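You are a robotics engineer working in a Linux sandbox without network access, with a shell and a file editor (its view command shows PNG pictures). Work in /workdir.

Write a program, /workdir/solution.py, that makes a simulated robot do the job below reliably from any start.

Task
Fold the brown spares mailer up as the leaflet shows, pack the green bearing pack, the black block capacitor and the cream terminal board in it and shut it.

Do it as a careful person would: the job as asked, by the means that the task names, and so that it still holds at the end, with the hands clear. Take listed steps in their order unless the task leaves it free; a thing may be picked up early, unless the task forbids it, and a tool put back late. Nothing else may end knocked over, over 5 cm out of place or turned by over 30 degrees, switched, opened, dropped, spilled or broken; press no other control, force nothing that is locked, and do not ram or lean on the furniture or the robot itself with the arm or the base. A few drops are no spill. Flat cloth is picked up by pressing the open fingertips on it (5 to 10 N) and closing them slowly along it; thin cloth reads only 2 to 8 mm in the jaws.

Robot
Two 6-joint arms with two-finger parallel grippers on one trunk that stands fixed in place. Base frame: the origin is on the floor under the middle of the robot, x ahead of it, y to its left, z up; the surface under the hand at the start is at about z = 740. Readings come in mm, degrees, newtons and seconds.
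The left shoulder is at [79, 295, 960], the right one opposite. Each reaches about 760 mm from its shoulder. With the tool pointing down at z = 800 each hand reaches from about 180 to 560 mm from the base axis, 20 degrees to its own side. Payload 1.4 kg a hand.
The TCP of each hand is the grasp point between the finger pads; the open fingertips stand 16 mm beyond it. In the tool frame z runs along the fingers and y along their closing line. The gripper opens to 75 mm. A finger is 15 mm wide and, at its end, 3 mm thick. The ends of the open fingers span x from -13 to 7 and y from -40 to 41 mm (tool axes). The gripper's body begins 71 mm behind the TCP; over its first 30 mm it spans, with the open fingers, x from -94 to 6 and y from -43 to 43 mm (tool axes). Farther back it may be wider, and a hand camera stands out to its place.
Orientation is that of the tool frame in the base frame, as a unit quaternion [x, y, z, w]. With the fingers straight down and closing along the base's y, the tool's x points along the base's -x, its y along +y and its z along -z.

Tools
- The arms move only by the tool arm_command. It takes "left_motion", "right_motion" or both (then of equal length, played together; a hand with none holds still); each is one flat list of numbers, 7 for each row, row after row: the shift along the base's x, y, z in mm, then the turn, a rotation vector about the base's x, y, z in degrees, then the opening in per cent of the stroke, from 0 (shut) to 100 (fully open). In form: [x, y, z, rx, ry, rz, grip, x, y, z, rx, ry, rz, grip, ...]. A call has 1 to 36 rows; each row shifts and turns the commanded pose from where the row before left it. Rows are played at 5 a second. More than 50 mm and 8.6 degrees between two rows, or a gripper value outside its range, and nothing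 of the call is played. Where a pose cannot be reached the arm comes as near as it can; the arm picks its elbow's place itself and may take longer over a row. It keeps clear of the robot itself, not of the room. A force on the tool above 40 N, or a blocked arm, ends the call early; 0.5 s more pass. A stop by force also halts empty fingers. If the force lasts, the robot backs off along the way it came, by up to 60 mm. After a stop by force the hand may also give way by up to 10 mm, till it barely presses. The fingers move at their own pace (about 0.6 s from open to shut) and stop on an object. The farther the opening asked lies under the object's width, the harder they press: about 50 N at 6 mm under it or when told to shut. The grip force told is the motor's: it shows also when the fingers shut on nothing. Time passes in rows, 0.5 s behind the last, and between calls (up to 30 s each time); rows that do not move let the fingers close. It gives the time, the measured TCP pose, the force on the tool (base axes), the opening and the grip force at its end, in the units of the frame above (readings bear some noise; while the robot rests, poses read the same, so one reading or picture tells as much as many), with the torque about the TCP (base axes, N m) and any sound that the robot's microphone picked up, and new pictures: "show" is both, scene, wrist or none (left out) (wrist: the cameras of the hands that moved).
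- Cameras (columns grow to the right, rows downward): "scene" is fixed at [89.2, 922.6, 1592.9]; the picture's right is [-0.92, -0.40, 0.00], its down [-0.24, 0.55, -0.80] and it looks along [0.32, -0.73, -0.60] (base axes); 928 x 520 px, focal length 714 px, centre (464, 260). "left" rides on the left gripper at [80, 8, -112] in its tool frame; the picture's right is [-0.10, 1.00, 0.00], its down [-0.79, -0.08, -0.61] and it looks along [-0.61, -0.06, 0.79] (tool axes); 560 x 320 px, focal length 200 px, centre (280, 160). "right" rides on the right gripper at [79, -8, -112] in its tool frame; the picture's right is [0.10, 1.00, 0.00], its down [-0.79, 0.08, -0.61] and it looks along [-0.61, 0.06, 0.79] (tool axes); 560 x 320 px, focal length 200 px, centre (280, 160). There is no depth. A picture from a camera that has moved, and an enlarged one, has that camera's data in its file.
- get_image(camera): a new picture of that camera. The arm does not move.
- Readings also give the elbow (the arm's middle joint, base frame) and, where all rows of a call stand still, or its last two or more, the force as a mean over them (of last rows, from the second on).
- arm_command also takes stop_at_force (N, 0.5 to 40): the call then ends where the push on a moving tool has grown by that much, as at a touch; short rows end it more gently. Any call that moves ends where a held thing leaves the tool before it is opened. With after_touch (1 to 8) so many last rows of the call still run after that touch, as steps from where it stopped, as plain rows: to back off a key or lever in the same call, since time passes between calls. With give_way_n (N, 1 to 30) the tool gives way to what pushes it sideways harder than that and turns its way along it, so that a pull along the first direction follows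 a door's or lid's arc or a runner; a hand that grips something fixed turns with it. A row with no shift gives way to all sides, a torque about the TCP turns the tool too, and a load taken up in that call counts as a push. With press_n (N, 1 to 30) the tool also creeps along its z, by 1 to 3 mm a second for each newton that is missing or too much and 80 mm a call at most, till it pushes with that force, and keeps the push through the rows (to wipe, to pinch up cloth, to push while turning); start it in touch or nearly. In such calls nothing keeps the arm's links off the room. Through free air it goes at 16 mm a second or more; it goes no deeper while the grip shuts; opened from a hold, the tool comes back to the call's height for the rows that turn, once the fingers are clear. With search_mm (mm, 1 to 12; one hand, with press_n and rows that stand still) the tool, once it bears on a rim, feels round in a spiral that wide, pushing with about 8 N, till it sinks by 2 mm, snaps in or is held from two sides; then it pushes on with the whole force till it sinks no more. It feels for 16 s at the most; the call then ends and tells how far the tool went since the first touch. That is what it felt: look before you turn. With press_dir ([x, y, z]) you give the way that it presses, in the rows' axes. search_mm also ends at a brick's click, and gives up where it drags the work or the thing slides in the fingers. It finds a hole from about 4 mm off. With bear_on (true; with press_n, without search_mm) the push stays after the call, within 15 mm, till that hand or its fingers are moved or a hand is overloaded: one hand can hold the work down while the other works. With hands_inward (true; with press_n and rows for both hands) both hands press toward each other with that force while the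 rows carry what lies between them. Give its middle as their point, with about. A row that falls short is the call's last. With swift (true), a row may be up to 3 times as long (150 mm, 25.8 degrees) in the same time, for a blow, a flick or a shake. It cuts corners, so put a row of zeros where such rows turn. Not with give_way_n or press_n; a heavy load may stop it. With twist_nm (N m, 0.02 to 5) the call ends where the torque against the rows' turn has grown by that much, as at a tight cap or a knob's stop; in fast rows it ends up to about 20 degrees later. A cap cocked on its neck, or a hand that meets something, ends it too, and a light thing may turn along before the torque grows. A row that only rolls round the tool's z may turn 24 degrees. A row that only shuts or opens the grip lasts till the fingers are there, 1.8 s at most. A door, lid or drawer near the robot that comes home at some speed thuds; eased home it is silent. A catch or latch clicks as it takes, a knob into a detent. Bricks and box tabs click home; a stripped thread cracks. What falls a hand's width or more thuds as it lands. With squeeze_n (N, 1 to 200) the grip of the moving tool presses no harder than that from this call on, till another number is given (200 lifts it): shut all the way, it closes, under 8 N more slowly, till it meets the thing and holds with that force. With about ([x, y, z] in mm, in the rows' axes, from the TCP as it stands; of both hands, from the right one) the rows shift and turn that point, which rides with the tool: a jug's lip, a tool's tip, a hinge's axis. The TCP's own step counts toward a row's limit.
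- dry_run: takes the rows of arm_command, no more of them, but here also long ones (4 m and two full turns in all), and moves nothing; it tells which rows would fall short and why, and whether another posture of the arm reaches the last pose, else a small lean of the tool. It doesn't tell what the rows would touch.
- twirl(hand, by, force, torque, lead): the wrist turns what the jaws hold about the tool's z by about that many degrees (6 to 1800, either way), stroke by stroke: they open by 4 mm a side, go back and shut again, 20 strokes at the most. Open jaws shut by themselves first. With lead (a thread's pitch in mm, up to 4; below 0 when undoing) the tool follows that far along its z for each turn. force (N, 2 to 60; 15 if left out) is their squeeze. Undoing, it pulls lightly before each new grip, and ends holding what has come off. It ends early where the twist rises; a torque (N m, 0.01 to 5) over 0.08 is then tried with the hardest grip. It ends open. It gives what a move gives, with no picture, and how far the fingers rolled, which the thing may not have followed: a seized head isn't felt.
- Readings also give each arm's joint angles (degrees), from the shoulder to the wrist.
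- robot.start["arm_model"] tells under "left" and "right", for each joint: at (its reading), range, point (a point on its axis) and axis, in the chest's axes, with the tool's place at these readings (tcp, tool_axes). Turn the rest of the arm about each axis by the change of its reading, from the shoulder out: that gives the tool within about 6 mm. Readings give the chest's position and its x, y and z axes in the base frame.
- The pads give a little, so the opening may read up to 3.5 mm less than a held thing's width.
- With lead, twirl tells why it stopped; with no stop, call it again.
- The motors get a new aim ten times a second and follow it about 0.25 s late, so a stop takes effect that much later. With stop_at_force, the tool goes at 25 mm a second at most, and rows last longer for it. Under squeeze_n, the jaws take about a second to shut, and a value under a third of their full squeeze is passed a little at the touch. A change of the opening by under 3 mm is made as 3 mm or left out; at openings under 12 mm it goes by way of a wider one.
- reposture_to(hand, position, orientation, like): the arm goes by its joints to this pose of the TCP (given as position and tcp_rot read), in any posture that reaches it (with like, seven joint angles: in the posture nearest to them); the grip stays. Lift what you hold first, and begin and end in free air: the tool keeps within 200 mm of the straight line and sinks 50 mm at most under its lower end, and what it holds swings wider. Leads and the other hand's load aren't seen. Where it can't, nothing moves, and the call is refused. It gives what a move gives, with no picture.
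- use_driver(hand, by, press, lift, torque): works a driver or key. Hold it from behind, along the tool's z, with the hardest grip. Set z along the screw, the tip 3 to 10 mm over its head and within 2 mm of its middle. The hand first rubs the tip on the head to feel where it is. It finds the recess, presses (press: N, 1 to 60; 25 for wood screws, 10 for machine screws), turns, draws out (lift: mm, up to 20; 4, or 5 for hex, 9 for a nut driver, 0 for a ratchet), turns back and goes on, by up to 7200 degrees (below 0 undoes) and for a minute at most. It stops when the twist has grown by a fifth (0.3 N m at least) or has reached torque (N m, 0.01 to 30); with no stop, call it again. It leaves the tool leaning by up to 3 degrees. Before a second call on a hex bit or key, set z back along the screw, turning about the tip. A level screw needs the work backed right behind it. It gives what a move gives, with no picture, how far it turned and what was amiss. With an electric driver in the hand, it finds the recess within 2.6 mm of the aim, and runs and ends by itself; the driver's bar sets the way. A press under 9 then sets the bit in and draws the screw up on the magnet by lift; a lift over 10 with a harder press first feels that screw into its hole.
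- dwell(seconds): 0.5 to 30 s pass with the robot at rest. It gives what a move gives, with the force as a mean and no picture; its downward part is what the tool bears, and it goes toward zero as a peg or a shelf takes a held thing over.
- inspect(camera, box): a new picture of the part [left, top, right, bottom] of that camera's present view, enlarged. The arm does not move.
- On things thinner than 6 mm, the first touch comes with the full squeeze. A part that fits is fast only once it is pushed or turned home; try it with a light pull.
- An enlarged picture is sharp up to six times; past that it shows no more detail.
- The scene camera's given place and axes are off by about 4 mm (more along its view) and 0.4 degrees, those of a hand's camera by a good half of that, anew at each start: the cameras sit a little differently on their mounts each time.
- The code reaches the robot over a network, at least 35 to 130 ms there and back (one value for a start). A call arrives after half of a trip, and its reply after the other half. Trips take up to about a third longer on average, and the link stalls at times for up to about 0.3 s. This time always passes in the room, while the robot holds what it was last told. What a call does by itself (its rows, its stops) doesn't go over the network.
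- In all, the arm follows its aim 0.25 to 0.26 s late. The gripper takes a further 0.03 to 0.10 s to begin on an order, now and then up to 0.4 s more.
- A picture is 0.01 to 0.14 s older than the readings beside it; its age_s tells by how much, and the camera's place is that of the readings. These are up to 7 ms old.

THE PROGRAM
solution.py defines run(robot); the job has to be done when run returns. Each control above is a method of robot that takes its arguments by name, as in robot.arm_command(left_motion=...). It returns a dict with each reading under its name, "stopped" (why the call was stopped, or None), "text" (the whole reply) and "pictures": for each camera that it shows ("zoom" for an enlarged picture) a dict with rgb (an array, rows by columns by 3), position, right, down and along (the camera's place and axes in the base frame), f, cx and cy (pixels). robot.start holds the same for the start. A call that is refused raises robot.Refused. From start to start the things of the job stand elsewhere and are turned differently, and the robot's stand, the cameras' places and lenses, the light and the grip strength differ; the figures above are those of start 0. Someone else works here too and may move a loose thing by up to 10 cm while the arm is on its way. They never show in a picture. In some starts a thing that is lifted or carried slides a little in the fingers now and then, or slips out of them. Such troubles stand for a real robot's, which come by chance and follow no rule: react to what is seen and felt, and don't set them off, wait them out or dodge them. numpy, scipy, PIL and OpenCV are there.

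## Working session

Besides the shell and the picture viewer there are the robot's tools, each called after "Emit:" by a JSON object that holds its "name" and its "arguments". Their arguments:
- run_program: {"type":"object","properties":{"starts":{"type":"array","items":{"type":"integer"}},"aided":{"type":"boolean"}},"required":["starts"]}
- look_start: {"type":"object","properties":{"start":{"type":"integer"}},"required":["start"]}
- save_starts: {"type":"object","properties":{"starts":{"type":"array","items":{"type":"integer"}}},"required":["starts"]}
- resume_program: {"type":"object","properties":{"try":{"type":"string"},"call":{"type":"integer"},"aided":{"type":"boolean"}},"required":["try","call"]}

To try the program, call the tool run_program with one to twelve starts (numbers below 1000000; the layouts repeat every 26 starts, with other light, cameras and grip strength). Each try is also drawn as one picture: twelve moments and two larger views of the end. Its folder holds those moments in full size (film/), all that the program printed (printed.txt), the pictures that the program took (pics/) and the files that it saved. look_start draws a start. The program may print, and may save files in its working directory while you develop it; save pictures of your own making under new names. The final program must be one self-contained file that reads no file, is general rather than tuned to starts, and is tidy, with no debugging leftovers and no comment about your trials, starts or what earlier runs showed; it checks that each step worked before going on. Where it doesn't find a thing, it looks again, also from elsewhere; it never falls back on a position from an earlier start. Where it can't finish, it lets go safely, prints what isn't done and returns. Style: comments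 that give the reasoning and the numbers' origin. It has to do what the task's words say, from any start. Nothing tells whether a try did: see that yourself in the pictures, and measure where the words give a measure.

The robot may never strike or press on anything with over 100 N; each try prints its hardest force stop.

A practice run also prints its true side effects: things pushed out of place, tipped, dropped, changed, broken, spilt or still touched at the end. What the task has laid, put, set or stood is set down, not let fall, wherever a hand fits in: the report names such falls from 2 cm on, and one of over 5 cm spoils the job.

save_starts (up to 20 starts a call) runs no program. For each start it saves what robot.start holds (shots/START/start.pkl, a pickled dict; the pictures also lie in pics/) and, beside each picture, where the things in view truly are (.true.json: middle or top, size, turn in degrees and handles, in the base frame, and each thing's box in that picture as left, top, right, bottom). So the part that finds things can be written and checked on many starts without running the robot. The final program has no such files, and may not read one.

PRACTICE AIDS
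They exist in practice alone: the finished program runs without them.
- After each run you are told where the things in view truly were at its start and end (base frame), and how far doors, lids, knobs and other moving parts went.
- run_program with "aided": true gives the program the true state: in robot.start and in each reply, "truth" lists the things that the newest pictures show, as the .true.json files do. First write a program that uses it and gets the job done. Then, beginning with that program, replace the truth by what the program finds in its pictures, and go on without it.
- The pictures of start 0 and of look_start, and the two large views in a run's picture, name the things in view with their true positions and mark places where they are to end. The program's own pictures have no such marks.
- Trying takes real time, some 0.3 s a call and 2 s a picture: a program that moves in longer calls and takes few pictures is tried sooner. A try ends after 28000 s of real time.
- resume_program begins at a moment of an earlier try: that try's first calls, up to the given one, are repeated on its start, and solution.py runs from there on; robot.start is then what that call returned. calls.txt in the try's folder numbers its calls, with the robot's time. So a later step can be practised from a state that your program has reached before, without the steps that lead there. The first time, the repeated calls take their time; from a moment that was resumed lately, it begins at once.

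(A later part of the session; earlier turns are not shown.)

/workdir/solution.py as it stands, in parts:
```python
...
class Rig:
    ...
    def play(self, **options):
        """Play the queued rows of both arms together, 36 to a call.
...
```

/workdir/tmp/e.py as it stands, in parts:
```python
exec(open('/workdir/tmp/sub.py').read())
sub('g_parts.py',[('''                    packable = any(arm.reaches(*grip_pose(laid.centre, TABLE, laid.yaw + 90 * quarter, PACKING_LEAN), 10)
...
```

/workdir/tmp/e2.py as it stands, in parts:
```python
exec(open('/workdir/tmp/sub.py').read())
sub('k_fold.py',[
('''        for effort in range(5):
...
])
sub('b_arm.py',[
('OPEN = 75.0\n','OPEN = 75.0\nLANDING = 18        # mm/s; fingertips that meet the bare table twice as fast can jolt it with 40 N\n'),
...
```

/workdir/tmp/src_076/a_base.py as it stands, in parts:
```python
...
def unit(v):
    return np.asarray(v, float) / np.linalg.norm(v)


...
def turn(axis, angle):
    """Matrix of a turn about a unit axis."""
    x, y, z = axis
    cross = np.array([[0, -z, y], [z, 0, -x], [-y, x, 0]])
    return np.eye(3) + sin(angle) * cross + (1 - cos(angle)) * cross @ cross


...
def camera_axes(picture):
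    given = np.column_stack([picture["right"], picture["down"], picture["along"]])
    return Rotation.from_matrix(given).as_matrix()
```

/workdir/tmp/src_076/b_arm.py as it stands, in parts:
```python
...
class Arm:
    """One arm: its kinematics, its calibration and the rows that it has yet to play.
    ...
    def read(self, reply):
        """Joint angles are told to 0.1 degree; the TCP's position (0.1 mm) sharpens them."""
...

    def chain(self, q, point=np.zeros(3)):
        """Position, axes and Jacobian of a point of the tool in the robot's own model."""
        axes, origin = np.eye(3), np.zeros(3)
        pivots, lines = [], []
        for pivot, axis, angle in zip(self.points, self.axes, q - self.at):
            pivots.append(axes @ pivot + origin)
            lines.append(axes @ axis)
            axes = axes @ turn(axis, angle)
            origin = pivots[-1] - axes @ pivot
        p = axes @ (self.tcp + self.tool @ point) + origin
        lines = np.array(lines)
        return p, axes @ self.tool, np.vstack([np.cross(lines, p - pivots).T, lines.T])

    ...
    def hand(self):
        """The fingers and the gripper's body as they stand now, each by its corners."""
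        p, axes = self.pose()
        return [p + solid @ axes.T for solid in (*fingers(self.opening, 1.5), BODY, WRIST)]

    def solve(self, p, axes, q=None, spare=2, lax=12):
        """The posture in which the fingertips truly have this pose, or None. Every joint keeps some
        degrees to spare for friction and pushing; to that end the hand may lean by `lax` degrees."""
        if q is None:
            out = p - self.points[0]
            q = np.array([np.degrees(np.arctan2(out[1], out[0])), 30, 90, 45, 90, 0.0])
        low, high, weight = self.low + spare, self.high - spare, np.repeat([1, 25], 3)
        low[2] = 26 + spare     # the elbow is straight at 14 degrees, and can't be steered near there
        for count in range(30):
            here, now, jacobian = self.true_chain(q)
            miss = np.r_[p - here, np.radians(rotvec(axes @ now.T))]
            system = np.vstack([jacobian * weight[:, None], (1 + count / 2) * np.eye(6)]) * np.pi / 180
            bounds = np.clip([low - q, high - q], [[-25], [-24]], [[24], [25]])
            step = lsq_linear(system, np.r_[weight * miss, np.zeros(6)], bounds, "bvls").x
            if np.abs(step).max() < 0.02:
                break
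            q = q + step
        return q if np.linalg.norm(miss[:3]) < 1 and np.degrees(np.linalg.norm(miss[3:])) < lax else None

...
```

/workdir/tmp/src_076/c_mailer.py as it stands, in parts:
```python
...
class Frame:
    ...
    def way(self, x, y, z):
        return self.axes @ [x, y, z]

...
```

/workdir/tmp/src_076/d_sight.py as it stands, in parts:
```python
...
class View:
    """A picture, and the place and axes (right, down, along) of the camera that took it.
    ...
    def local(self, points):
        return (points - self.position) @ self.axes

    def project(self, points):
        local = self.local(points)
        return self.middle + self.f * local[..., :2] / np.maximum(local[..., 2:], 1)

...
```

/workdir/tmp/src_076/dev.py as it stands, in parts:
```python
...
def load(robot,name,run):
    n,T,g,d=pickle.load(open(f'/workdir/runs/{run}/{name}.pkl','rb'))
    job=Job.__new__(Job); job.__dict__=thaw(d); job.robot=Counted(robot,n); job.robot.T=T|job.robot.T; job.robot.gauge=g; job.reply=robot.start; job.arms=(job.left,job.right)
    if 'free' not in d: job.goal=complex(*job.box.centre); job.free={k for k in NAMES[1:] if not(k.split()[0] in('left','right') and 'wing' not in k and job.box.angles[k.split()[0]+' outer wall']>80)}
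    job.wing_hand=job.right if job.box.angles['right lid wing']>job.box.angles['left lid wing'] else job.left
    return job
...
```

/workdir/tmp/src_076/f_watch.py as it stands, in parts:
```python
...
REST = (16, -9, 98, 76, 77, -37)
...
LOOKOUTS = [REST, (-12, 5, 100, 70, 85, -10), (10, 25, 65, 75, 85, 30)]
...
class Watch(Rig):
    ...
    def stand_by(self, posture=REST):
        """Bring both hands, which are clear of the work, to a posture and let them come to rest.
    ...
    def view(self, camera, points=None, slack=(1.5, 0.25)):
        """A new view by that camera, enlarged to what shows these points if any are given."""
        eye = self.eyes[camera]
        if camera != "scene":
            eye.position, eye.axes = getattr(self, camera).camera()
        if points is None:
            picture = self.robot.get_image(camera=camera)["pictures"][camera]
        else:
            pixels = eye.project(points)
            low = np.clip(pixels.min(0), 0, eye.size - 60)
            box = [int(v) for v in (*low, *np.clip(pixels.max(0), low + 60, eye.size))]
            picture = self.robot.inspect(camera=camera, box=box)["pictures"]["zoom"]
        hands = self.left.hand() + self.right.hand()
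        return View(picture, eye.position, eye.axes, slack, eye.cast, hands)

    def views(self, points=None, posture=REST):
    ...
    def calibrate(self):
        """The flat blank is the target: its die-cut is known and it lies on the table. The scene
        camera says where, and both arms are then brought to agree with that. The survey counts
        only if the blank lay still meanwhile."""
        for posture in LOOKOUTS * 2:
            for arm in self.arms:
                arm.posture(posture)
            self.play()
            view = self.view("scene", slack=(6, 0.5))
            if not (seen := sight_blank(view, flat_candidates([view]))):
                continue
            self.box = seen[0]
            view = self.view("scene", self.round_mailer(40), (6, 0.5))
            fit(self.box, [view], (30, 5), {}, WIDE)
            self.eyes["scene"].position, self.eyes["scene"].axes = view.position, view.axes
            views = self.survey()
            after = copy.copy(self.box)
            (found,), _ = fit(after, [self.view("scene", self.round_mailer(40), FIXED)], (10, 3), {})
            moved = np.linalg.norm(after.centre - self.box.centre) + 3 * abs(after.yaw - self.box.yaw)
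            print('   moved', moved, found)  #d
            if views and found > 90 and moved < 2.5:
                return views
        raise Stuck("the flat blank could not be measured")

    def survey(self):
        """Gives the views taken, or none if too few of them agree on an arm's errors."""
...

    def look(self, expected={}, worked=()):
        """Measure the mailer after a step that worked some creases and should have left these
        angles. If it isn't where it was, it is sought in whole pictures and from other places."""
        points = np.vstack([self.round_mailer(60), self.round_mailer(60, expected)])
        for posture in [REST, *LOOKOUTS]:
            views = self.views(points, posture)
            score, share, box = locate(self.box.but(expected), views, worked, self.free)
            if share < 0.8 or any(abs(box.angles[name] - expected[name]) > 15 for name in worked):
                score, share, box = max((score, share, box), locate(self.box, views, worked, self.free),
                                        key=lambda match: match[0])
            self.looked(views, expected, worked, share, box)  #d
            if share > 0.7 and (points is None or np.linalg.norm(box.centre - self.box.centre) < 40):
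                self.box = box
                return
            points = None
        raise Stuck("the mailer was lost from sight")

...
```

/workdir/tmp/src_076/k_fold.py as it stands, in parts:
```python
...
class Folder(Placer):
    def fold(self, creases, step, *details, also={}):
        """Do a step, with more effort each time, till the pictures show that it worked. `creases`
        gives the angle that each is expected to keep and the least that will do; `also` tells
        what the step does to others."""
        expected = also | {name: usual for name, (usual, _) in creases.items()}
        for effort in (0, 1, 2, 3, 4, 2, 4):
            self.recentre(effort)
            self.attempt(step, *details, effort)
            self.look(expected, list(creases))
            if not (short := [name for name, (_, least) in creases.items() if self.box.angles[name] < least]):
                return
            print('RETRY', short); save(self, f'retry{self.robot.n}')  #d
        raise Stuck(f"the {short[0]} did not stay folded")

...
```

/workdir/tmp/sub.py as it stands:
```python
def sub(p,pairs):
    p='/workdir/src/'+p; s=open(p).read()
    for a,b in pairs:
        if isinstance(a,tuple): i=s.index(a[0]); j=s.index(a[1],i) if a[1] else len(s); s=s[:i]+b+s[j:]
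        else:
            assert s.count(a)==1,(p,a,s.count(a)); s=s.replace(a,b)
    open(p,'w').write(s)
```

```bash
cd /workdir; python3 - <<'E'
exec(open('/workdir/tmp/sub.py').read())
sub('b_arm.py',[('''    def chain(self, q, point=np.zeros(3)):
        """Position, axes and Jacobian of a point of the tool in the robot's own model."""
        axes, origin = np.eye(3), np.zeros(3)
''','''    def joints(self, q):
        """A point and the direction of each joint's axis, and the turn and shift of the last link."""
        axes, origin = np.eye(3), np.zeros(3)
'''),('''        p = axes @ (self.tcp + self.tool @ point) + origin
        lines = np.array(lines)
''','''        return np.array(pivots), np.array(lines), axes, origin

    def chain(self, q, point=np.zeros(3)):
        """Position, axes and Jacobian of a point of the tool in the robot's own model."""
        pivots, lines, axes, origin = self.joints(q)
        p = axes @ (self.tcp + self.tool @ point) + origin
'''),('''    def solve(self, p, axes, q=None''','''    def links(self):
        """The upper arm, the forearm and the wrist's motors, roughly: 70 mm thick, from joint to joint."""
        pivots = self.joints(self.q + self.offset)[0] + self.shift
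        ball = 35 * np.array([unit(way) for way in np.mgrid[-1:2, -1:2, -1:2].reshape(3, -1).T if way.any()])
        return [np.vstack([pivots[a] + ball, pivots[b] + ball]) for a, b in ((1, 2), (2, 3), (3, 5))]

    def solve(self, p, axes, q=None''')])
E
cat > tmp/v23.py <<'E'
exec(open('/workdir/tmp/v1.py').read())
import pickle
I=[]
for s in (0,3,9,11,13,16,17,19,24):
    st=pickle.load(open(f'/workdir/shots/{s}/start.pkl','rb'))
    A=[Arm(st,n) for n in('left','right')]
    p=st['pictures']['scene']; v=View(p,p['position'],camera_axes(p),(6,.5))
    im=p['rgb'][...,::-1].copy()
    for a in A:
        for so in a.hand()+a.links():
            if v.local(so)[:,2].min()>10: cv2.polylines(im,[cv2.convexHull(np.int32(v.project(so)))],True,(0,255,255),1)
    I.append(cv2.resize(im,(640,360)))
cv2.imwrite('/workdir/tmp/m.png',np.vstack([np.hstack(I[i:i+3]) for i in(0,3,6)]))
E
python3 tmp/v23.py
```

```text
(no output)
```

View /workdir/tmp/m.png

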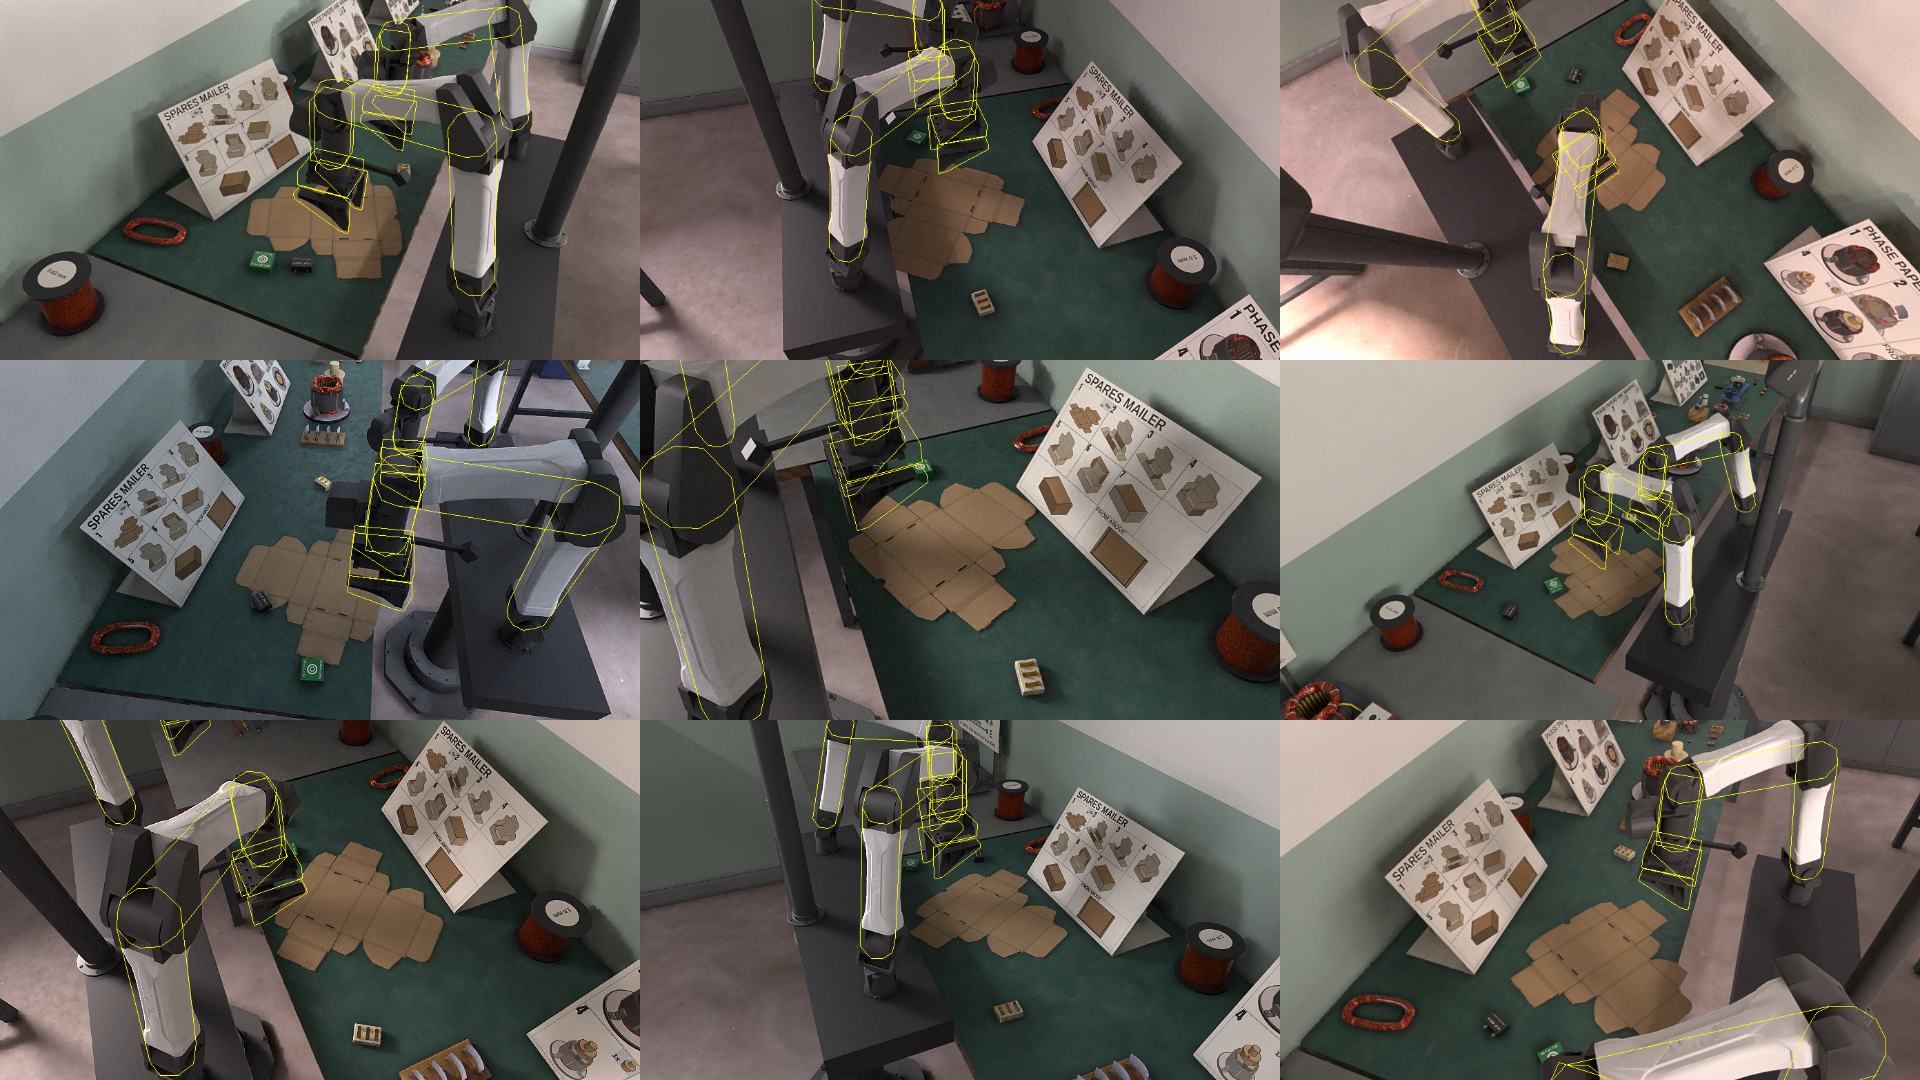

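```bash
cd /workdir; python3 - <<'E'
exec(open('/workdir/tmp/sub.py').read())
sub('b_arm.py',[('''        """The upper arm, the forearm and the wrist's motors, roughly: 70 mm thick, from joint to joint."""
        pivots = self.joints(self.q + self.offset)[0] + self.shift
        ball = 35 * np.array([unit(way) for way in np.mgrid[-1:2, -1:2, -1:2].reshape(3, -1).T if way.any()])
        return [np.vstack([pivots[a] + ball, pivots[b] + ball]) for a, b in ((1, 2), (2, 3), (3, 5))]
''','''        """The rest of the arm, as rods 70 mm thick that cover it in pictures. The forearm starts
        14 degrees off the line between its joints, and one motor stands 45 mm out of the wrist."""
        (_, shoulder, elbow, wrist, motor, flange), lines, *_ = self.joints(self.q + self.offset)
        bend = wrist + turn(lines[2], 14) @ (elbow - wrist)
        ball = 35 * np.array([unit(way) for way in np.mgrid[-1:2, -1:2, -1:2].reshape(3, -1).T if way.any()])
        return [np.vstack([a + ball, b + ball]) + self.shift for a, b in (
            (shoulder, elbow), (elbow, bend), (bend, wrist), (wrist, flange), (motor, motor - 45 * lines[4]))]
''')])
E
python3 tmp/v23.py
```

```text
(no output)
```

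View /workdir/tmp/m.png

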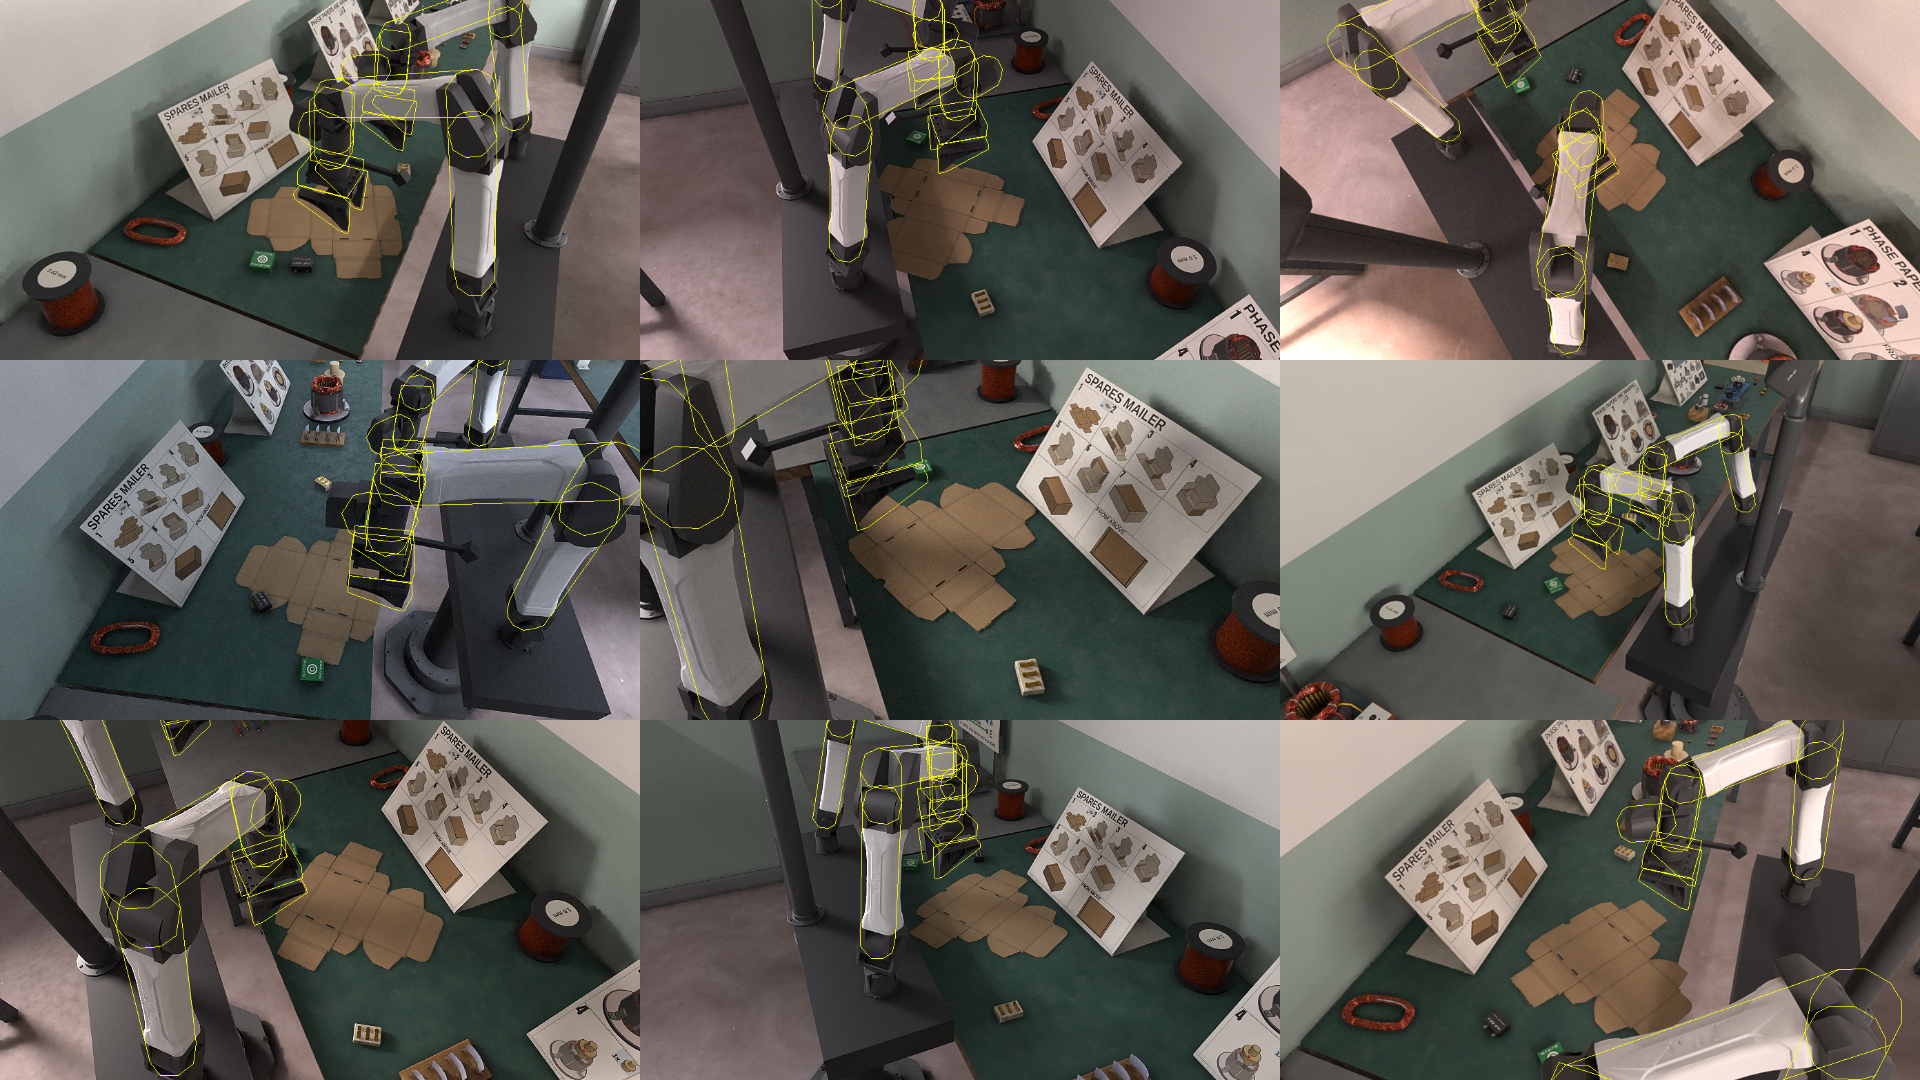

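```bash
cd /workdir; sed -n 342,420p src/b_arm.py; cat src/h_place.py
```

```text
                row = re.search(r"row (\d+)", stop)
                for arm in self.arms:
                    del arm.rows[:int(row[1]) - 1 if row else count]
                    arm.resume()
                continue
            played, way, angle = np.array(short or [(count, 0, 0)], float).max(0)
            for arm in busy:
                arm.sent = arm.rows[int(played) - 1][0]
                del arm.rows[:int(played)]
            if way > 2 or angle > 7:
                for arm in self.arms:
                    arm.cancel()
                raise Stopped("an arm fell short of its pose")

    def regain(self, posture):
        """After a stop, go to a posture by the robot's own planner: that sets the commanded poses
        anew. Where it finds no way, the measured poses stand in for them till the next time."""
        with suppress(self.robot.Refused):
            for arm in sorted(self.arms, key=Arm.across, reverse=True) if self.astray else ():
                p, axes, _ = arm.chain(np.array(posture))
                self.take(self.robot.reposture_to(
                    hand=arm.name, position=p.tolist(), like=np.insert(posture, 2, 0).tolist(),
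                    orientation=Rotation.from_matrix(axes).as_quat().tolist()))
                arm.sent, arm.heading = np.array(posture, float), np.zeros(6)
                arm.cancel()
            self.astray = False

    def settle(self, arm, within=1.5, tries=3):
        """Play the rows and bring this hand, which is in free air, to where it is wanted."""
        self.play()
        arm.learn_friction()
        for _ in range(tries):
            if np.linalg.norm(arm.miss()) < within:
                break
            arm.correct()
            self.play()


# ------------------------------------------------------- bringing the blank in front of the robot

# Places on the right half of the flat blank's rim that a fingertip can push, with the bearing of
# the inward normal there.
RIM = [(40, -114.3, 90), (75, -114.3, 90), (137.3, -80, 180), (165, -53.3, 90), (190, -52, 90),
       (209, 0, 180), (212, 30, 180), (212, -30, 180), (165, 53.3, 270), (190, 52, 270),
       (137.3, 80, 180), (125.8, 182, 180), (105, 207.7, 251), (72.3, 245, 180), (30, 276, 270)]
GYRATION = 135.0    # the mean lever of the table's friction about the centroid
DIG = 0.45          # rubber fingertips grip the table by about 1, so they jam near 1; see Arm.digs
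OUTLINE = np.array([complex(*corner[:2]) for *_, outline in PANELS.values() for corner in outline])


def pushes():
    """Contact, inward normal, pole and turn of each push tried. While the fingertip sticks to the
    rim, friction's ellipsoidal limit surface makes the blank turn about a pole fixed in it."""
    found = []
    for x, y, bearing in RIM + [(-x, y, 180 - bearing) for x, y, bearing in RIM]:
        for slant in (-20, 0, 20):
            contact, force = complex(x, y), heading(bearing + slant)
            rate = (np.conj(contact - CENTROID) * force).imag / GYRATION ** 2
            pole = CENTROID + 1j * force / rate
            found += [(contact, heading(bearing), pole, np.sign(rate) * length / abs(contact - pole))
                      for length in (8, 16, 30, 50, 80, 120, 170)]
    contact, normal, pole, angle = np.array(found).T
    return contact, normal, pole, angle.real


class Placer(Handler):
    def flat_goal(self):
        """A place for the flat blank, clear of the leaflet and other things. Its wings are in easy
        reach at x = 380, but the front of its base has to be on the table."""
        goals = (np.arange(HOME, 340, -5)[:, None] + 1j * np.arange(-25, 16, 10)).ravel()
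        room = self.table.at(self.table.room, goals[:, None] + heading(-90) * OUTLINE).min(1)
        best = max(380, self.table.edge + 57)
        return goals[np.argmax(10 * np.minimum(room, 14) - np.abs(goals.real - best) - np.abs(goals.imag + 5))]

    def room(self):
        """The table's room with the parts counted as things in the way."""
        return np.min([self.table.room] + [np.abs(self.table.places - complex(*part.centre)) - 33
                                           for part in self.parts], axis=0)

    def ranked_pushes(self):
        """The pushes in the order of their worth, looking three pushes ahead."""
        contact, normal, pole, angle = pushes()
        feet = np.array([complex(*arm.points[0][:2]) for arm in self.arms])
        goal, edge, room = self.goal, self.table.edge, self.room()
        centre, yaw = np.array([complex(*self.box.centre)]), np.array([heading(self.box.yaw)])
        start = centre + yaw * CENTROID
        first, total, ranking = np.arange(len(pole))[None], 0, []
        for weight in (1, 1.5, 2):
            centre, yaw = centre[:, None], yaw[:, None]
            path = [centre + yaw * (pole + (contact - pole) * np.exp(1j * angle * part))
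                    for part in (0, 0.5, 1)]
            entry = self.table.at(room, path[0] - 18 * yaw * normal)
            poses = [(centre + yaw * pole * (1 - np.exp(1j * angle * part)), yaw * np.exp(1j * angle * part))
                     for part in (0.5, 1)]
            centre, yaw = poses[1]
            middle = centre + yaw * CENTROID
            span = np.abs(np.array(path)[..., None] - feet)
            fine = ((np.real(path).min(0) > max(edge + 15, 235)) & (entry > 14)
                    & ((span.max(0) < 570) & (span.min(0) > 230)).any(-1)
                    & (middle.real > min(edge + 70, start.real))
                    & (middle.real < max(goal.real + 90, start.real))
                    & (np.abs(middle.imag) < max(70, np.abs(start.imag))))
            off = middle - goal - heading(-90) * CENTROID
            cost = np.sqrt(off.real ** 2 + 0.3 * off.imag ** 2 + (150 * np.angle(yaw * 1j)) ** 2)
            total = np.where(fine, total + weight * np.maximum(cost, 4), np.inf).ravel()
            best = np.argsort(total)[:4000]
            for place, way in poses:
                rim = place.ravel()[best, None] + way.ravel()[best, None] * OUTLINE
                total[best] += 8 * np.maximum(10 - self.table.at(room, rim), 0).sum(1)
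            best = best[np.argsort(total[best])][:250]
            first, total = np.broadcast_to(first, fine.shape).ravel()[best, None], total[best, None]
            centre, yaw = centre.ravel()[best], yaw.ravel()[best]
            ranking = [*first[np.isfinite(total)], *ranking]
        return list(dict.fromkeys(ranking))

    def push_blank(self, skip):
        """One push at the rim, with the shut fingertips sliding on the table."""
        centre, yaw = complex(*self.box.centre), heading(self.box.yaw)
        for index in self.ranked_pushes()[skip:60]:
            contact, normal, pole, angle = (column[index] for column in pushes())
            track = [contact - 18 * normal] + [pole + (contact - 4 * normal - pole) * np.exp(1j * a)
                                               for a in np.linspace(0, angle, 5)]
            track = [np.array([p.real, p.imag, TABLE]) for p in centre + yaw * np.array(track)]
            for roll, lean in product((0, 70, -70), (5, -5, 15, 25, 35)):
                for arm in sorted(self.arms, key=lambda a: np.linalg.norm(a.points[0] - track[3])):
                    out = unit((track[3] - arm.points[0]) * [1, 1, 0])
                    axes = attitude(out * sin(lean) - Z * cos(lean), turn(Z, roll) @ -out)
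                    if (all(arm.reaches(p, axes) for p in (track[0], track[5], track[3],
                                                          track[0] + 60 * Z, track[5] + 90 * Z))
                            and all(arm.digs(a, axes, unit(b - a)) < DIG for a, b in zip(track, track[1:]))):
                        print('   push',arm.name,contact,lean,roll,'-> %.0f %.0f %.0f'%((q:=centre+yaw*pole*(1-np.exp(1j*angle))).real,q.imag,self.box.yaw+np.degrees(angle))); self.predicted=q,self.box.yaw+np.degrees(angle)  #d
                        return self.slide_tip(arm, [p + lowest(axes) * Z for p in track], axes)
        raise Stuck("no hand reaches a rim of the blank to push it into place")

    def slide_tip(self, arm, track, axes):
        self.give_room(arm)
        arm.swing(track[0] + 60 * Z, axes, gap=0).to(track[0] + 8 * Z)
        self.settle(arm, 3)
        arm.to(track[0], speed=LANDING).to(push=-6 * Z)
        for a, b in zip(track, track[1:]):
            arm.to(b, push=-6 * Z + 5 * unit(b - a), speed=70)
        arm.wait(1).to(push=-4 * Z).to(by=3 * Z - 3 * unit(track[-1] - track[-2]))
        self.lift(arm)

    def place_blank(self):
        """Turn the front wall toward the robot, where both hands reach all of the mailer."""
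        skip = 0
        self.look_flat()
        for _ in range(25):
            before = self.box
            off = complex(*before.centre) - self.goal
            if abs(off.real) < 8 and abs(off.imag) < 22 and abs(wrap(before.yaw + 90)) < 5:
                return
            pushed = self.attempt(self.push_blank, skip)
            self.look_flat()
            moved = np.linalg.norm(self.box.centre - before.centre) + 2 * abs(wrap(self.box.yaw - before.yaw))
            skip = 0 if pushed and moved > 2.5 else skip + 1
        raise Stuck("the blank could not be pushed into place")

    def set_out(self):
        views = self.calibrate()
        for part in self.parts:
            self.find(part, views)
        self.table = Table(views, self.box, self.parts)
        self.goal = self.flat_goal()
        print('edge', self.table.edge, 'goal', self.goal)  #d
        self.park(self.goal)
        self.place_blank()
```

```bash
cd /workdir; python3 - <<'E'
exec(open('/workdir/tmp/sub.py').read())
sub('f_watch.py',[('''        hands = self.left.hand() + self.right.hand()
        return View(picture, eye.position, eye.axes, slack, eye.cast, hands)
''','''        hidden = [solid for arm in self.arms for solid in arm.hand() + arm.links() * (camera == "scene")]
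        return View(picture, eye.position, eye.axes, slack, eye.cast, hidden)
'''),('''        only if the blank lay still meanwhile."""
        for posture in LOOKOUTS * 2:
            for arm in self.arms:
                arm.posture(posture)
            self.play()
''','''        only if the blank lay still meanwhile. The arm nearer to the scene camera may hide it."""
        for posture in LOOKOUTS * 2:
            for arm in self.arms:
                arm.posture(posture)
            self.play()
'''),('''            views = self.survey()
            after = copy.copy(self.box)
''','''            views = self.survey()
            self.stand_by(posture)
            after = copy.copy(self.box)
'''),('''            if views and found > 90 and moved < 2.5:
                return views
''','''            if views and found > 70 and moved < 2.5:
                self.stand_by()
                return views
'''),('''    def look(self, expected={}, worked=()):
''','''    def look(self, expected={}, worked=(), lookout=REST):
'''),('''        for posture in [REST, *LOOKOUTS]:
''','''        for posture in [lookout, *LOOKOUTS]:
'''),('''                self.box = box
                return
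            points = None
''','''                self.box = box
                return self.stand_by()
            points = None
''')])
sub('k_fold.py',[('''        what the step does to others."""
''','''        what the step does to others. A panel may be hard to make out from one place, so later
        tries are judged from others."""
'''),('''        for effort in (0, 1, 2, 3, 4, 2, 4):
''','''        for effort, lookout in ((0, 0), (1, 0), (2, 1), (3, 2), (4, 0), (2, 1), (4, 0)):
'''),('''self.look(expected, list(creases))
''','''self.look(expected, list(creases), LOOKOUTS[lookout])
''')])
E
./b.sh t/a.py; python3 -c "import ast;ast.parse(open('solution.py').read())"; cat t/mock.py | head -30
```

```text
def mockjob(robot):
    job=Job.__new__(Job); rb=Counted(robot); Rig.__init__(job, rb); job.parts=[]; job.goal=400+0j; job.free=set(NAMES[1:])
    for a in job.arms: a.offset=np.array(robot.cal[a.name][0]); a.shift=np.array(robot.cal[a.name][1])
    SAG[:]=0; PLAY[:]=0
    job.box=true_box(job)
    def look(job,*a,**k): job.stand_by(); job.box=true_box(job); tell(job,'look'); print('    hits',robot.report())
    Job.look=look
    def pr(job,arm,tag='',pic=()): probe(job,arm,tag+' f%d'%len(robot.film)) if job.play() is None else 0; print('    hits',robot.report())
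    Job.probe=pr
    global save,print
    save=lambda *a:None; print=builtins.print
    job.stand_by()
    return job
```

Emit:
{"name": "run_program", "arguments": {"starts": [85,87,105,106,108,110,112,114,116,118,120,122], "aided": true}}

```text
start 85: the program ran to its end; ended at 833 s after 397 calls; force stops 1, the hardest at 40 N; side effects: none; picture: runs/077_start85/film.png
truly, at the start (base frame, mm): brown spares mailer middle [446.0, 5.0, 742.0], turned -40.0 degrees; green bearing pack middle [331.0, 467.0, 749.0], turned -127.0 degrees; brown spares mailer inside top [449.0, 8.0, 743.0], turned -40.0 degrees; black block capacitor middle [511.0, 346.0, 750.0], turned -160.0 degrees; cream terminal board middle [403.0, -174.0, 751.0], turned 160.0 degrees; brown spares mailer left front ear middle [308.0, 11.0, 742.0], turned to -0.0 degrees (shut 90.0, open 0.0); brown spares mailer front wall middle [391.0, -60.0, 742.0], turned to -0.0 degrees (shut 90.0, open 0.0); brown spares mailer left inner wall middle [308.0, 122.0, 742.0], turned to -0.0 degrees (shut 90.0, open 0.0); brown spares mailer left wall top middle [332.0, 101.0, 742.0], turned to -0.0 degrees (shut 90.0, open 0.0); brown spares mailer left back ear middle [417.0, 140.0, 742.0], turned to -0.0 degrees (shut 90.0, open 0.0); brown spares mailer left outer wall middle [357.0, 80.0, 742.0], turned to -0.0 degrees (shut 90.0, open 0.0); brown spares mailer left lid wing middle [482.0, 198.0, 742.0], turned to -0.0 degrees (shut 90.0, open 0.0); brown spares mailer right front ear middle [476.0, -131.0, 742.0], turned to -0.0 degrees (shut 90.0, open 0.0); brown spares mailer right outer wall middle [536.0, -71.0, 742.0], turned to -0.0 degrees (shut 90.0,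 open 0.0); brown spares mailer back wall middle [502.0, 70.0, 742.0], turned to -0.1 degrees (shut 90.0, open 0.0); brown spares mailer lid middle [556.0, 134.0, 742.0], turned to -0.0 degrees (shut 90.0, open 0.0)
truly, at the end (base frame, mm): brown spares mailer middle [410.0, -6.0, 741.0], turned -89.0 degrees; brown spares mailer inside top [414.0, -6.0, 743.0], turned -89.0 degrees; black block capacitor middle [408.0, -10.0, 753.0], turned -180.0 degrees; cream terminal board middle [406.0, -53.0, 754.0], turned -178.0 degrees; brown spares mailer right wall top middle [411.0, -91.0, 800.0], turned to 81.1 degrees (shut 90.0, open 0.0); brown spares mailer left wall top middle [408.0, 80.0, 800.0], turned to 80.8 degrees (shut 90.0, open 0.0); brown spares mailer right front ear middle [379.0, -91.0, 770.0], turned to 89.5 degrees (shut 90.0, open 0.0); brown spares mailer right outer wall middle [411.0, -94.0, 771.0], turned to 89.6 degrees (shut 90.0, open 0.0); brown spares mailer right lid wing middle [411.0, -82.0, 776.0], turned to 93.0 degrees (shut 90.0, open 0.0); brown spares mailer left front ear middle [376.0, 79.0, 770.0], turned to 89.5 degrees (shut 90.0, open 0.0); brown spares mailer right inner wall middle [411.0, -87.0, 772.0], turned to 98.1 degrees (shut 90.0, open 0.0); brown spares mailer left outer wall middle [408.0, 83.0, 771.0], turned to 89.6 degrees (shut 90.0, open 0.0); brown spares mailer left lid wing middle [409.0, 70.0, 776.0], turned to 94.3 degrees (shut 90.0, open 0.0); brown spares mailer left inner wall middle [408.0, 76.0, 772.0], turned to 98.4 degrees (shut 90.0, open 0.0); brown spares mailer right back ear middle [442.0, -90.0, 769.0], turned to 89.5 degrees (shut 90.0, open 0.0); brown spares mailer left back ear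 middle [439.0, 80.0, 769.0], turned to 89.5 degrees (shut 90.0, open 0.0)
truly, parts that move: brown spares mailer left front ear turns from 90 (shut) to 0 (open) degrees: -0 at the start, -27.9 to 148.5 on the way, 89.5 at the end; brown spares mailer front wall turns from 90 (shut) to 0 (open) degrees: -0 at the start, -0.1 to 146.9 on the way, 89.1 at the end; brown spares mailer left inner wall turns from 90 (shut) to 0 (open) degrees: -0 at the start, -0.3 to 110.8 on the way, 98.4 at the end; brown spares mailer left wall top turns from 90 (shut) to 0 (open) degrees: -0 at the start, -0 to 98.7 on the way, 80.8 at the end; brown spares mailer left back ear turns from 90 (shut) to 0 (open) degrees: -0 at the start, -3.1 to 147 on the way, 89.5 at the end; brown spares mailer left outer wall turns from 90 (shut) to 0 (open) degrees: -0 at the start, -0.1 to 90.4 on the way, 89.6 at the end; brown spares mailer left lid wing turns from 90 (shut) to 0 (open) degrees: -0 at the start, -0 to 159.7 on the way, 94.3 at the end; brown spares mailer right front ear turns from 90 (shut) to 0 (open) degrees: -0 at the start, -27.9 to 150.4 on the way, 89.5 at the end

start 87: the program ran to its end; ended at 882 s after 421 calls; force stops 1, the hardest at 40 N; side effects: none; picture: runs/077_start87/film.png
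truly, at the start (base frame, mm): brown spares mailer middle [405.0, 148.0, 742.0], turned -166.0 degrees; green bearing pack middle [332.0, 437.0, 749.0], turned 170.0 degrees; brown spares mailer inside top [405.0, 144.0, 743.0], turned -166.0 degrees; black block capacitor middle [499.0, 367.0, 750.0], turned -144.0 degrees; cream terminal board middle [266.0, -216.0, 751.0], turned -49.0 degrees; brown spares mailer right back ear middle [319.0, 40.0, 742.0], turned to -0.0 degrees (shut 90.0, open 0.0); brown spares mailer right lid wing middle [351.0, -41.0, 742.0], turned to -0.0 degrees (shut 90.0, open 0.0); brown spares mailer right inner wall middle [228.0, 104.0, 742.0], turned to -0.0 degrees (shut 90.0, open 0.0); brown spares mailer right wall top middle [259.0, 111.0, 742.0], turned to -0.0 degrees (shut 90.0, open 0.0); brown spares mailer right outer wall middle [291.0, 119.0, 742.0], turned to -0.0 degrees (shut 90.0, open 0.0); brown spares mailer right front ear middle [277.0, 203.0, 742.0], turned to -0.0 degrees (shut 90.0, open 0.0); brown spares mailer front wall middle [384.0, 231.0, 742.0], turned to -0.0 degrees (shut 90.0, open 0.0); brown spares mailer lid middle [446.0, -16.0, 742.0], turned to -0.0 degrees (shut 90.0, open 0.0); brown spares mailer back wall middle [425.0, 65.0, 742.0], turned to -0.1 degrees (shut 90.0, open 0.0); brown spares mailer tuck flap middle [466.0, -94.0, 742.0], turned to 0.0 degrees (shut 90.0, open 0.0); brown spares mailer left front ear middle [490.0, 256.0, 742.0], turned to -0.0 degrees (shut 90.0, open 0.0)
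truly, at the end (base frame, mm): brown spares mailer middle [409.0, -16.0, 741.0], turned -88.0 degrees; brown spares mailer inside top [413.0, -16.0, 743.0], turned -88.0 degrees; cream terminal board middle [407.0, -63.0, 754.0], turned -178.0 degrees; brown spares mailer right wall top middle [411.0, -101.0, 800.0], turned to 81.5 degrees (shut 90.0, open 0.0); brown spares mailer left wall top middle [406.0, 69.0, 800.0], turned to 80.5 degrees (shut 90.0, open 0.0); brown spares mailer right front ear middle [379.0, -102.0, 770.0], turned to 89.5 degrees (shut 90.0, open 0.0); brown spares mailer right outer wall middle [411.0, -104.0, 771.0], turned to 89.6 degrees (shut 90.0, open 0.0); brown spares mailer right lid wing middle [411.0, -91.0, 776.0], turned to 94.3 degrees (shut 90.0, open 0.0); brown spares mailer right inner wall middle [411.0, -97.0, 772.0], turned to 97.7 degrees (shut 90.0, open 0.0); brown spares mailer left front ear middle [374.0, 68.0, 770.0], turned to 89.5 degrees (shut 90.0, open 0.0); brown spares mailer left outer wall middle [406.0, 73.0, 771.0], turned to 89.6 degrees (shut 90.0, open 0.0); brown spares mailer left lid wing middle [407.0, 60.0, 776.0], turned to 93.9 degrees (shut 90.0, open 0.0); brown spares mailer left inner wall middle [406.0, 66.0, 772.0], turned to 98.7 degrees (shut 90.0, open 0.0); brown spares mailer right back ear middle [442.0, -100.0, 769.0], turned to 89.5 degrees (shut 90.0, open 0.0); brown spares mailer lid middle [409.0, -16.0, 797.0], turned to 91.1 degrees (shut 90.0, open 0.0); brown spares mailer left back ear middle [437.0, 70.0, 769.0], turned to 89.5 degrees (shut 90.0, open 0.0)
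truly, parts that move: brown spares mailer right back ear turns from 90 (shut) to 0 (open) degrees: -0 at the start, -4.5 to 147.5 on the way, 89.5 at the end; brown spares mailer right lid wing turns from 90 (shut) to 0 (open) degrees: -0 at the start, -0.8 to 159.9 on the way, 94.3 at the end; brown spares mailer right inner wall turns from 90 (shut) to 0 (open) degrees: -0 at the start, -0.1 to 105.5 on the way, 97.7 at the end; brown spares mailer right wall top turns from 90 (shut) to 0 (open) degrees: -0 at the start, -0 to 99 on the way, 81.5 at the end; brown spares mailer right outer wall turns from 90 (shut) to 0 (open) degrees: -0 at the start, -0.1 to 90.4 on the way, 89.6 at the end; brown spares mailer right front ear turns from 90 (shut) to 0 (open) degrees: -0 at the start, -28 to 146.6 on the way, 89.5 at the end; brown spares mailer front wall turns from 90 (shut) to 0 (open) degrees: -0 at the start, -0 to 147 on the way, 89.1 at the end; brown spares mailer lid turns from 90 (shut) to 0 (open) degrees: -0 at the start, -45.4 to 91.1 on the way, 91.1 at the end

start 105: the program ran to its end; ended at 817 s after 399 calls; force stops 0; side effects: none; picture: runs/077_start105/film.png
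truly, at the start (base frame, mm): brown spares mailer middle [431.0, -9.0, 742.0], turned -158.0 degrees; green bearing pack middle [389.0, 268.0, 749.0], turned -34.0 degrees; brown spares mailer inside top [433.0, -13.0, 743.0], turned -158.0 degrees; black block capacitor middle [547.0, 202.0, 750.0], turned 5.0 degrees; cream terminal board middle [363.0, -365.0, 751.0], turned 88.0 degrees; brown spares mailer right wall top middle [293.0, -66.0, 742.0], turned to -0.0 degrees (shut 90.0, open 0.0); brown spares mailer right outer wall middle [323.0, -54.0, 742.0], turned to -0.0 degrees (shut 90.0, open 0.0); brown spares mailer right back ear middle [362.0, -128.0, 742.0], turned to -0.0 degrees (shut 90.0, open 0.0); brown spares mailer right inner wall middle [263.0, -78.0, 742.0], turned to -0.0 degrees (shut 90.0, open 0.0); brown spares mailer right front ear middle [298.0, 27.0, 742.0], turned to -0.0 degrees (shut 90.0, open 0.0); brown spares mailer right lid wing middle [405.0, -204.0, 742.0], turned to -0.0 degrees (shut 90.0, open 0.0); brown spares mailer back wall middle [464.0, -88.0, 742.0], turned to -0.1 degrees (shut 90.0, open 0.0); brown spares mailer front wall middle [399.0, 70.0, 742.0], turned to -0.0 degrees (shut 90.0, open 0.0); brown spares mailer lid middle [496.0, -166.0, 742.0], turned to -0.0 degrees (shut 90.0, open 0.0); brown spares mailer left back ear middle [565.0, -45.0, 742.0], turned to -0.0 degrees (shut 90.0, open 0.0); brown spares mailer tuck flap middle [526.0, -240.0, 742.0], turned to 0.0 degrees (shut 90.0, open 0.0)
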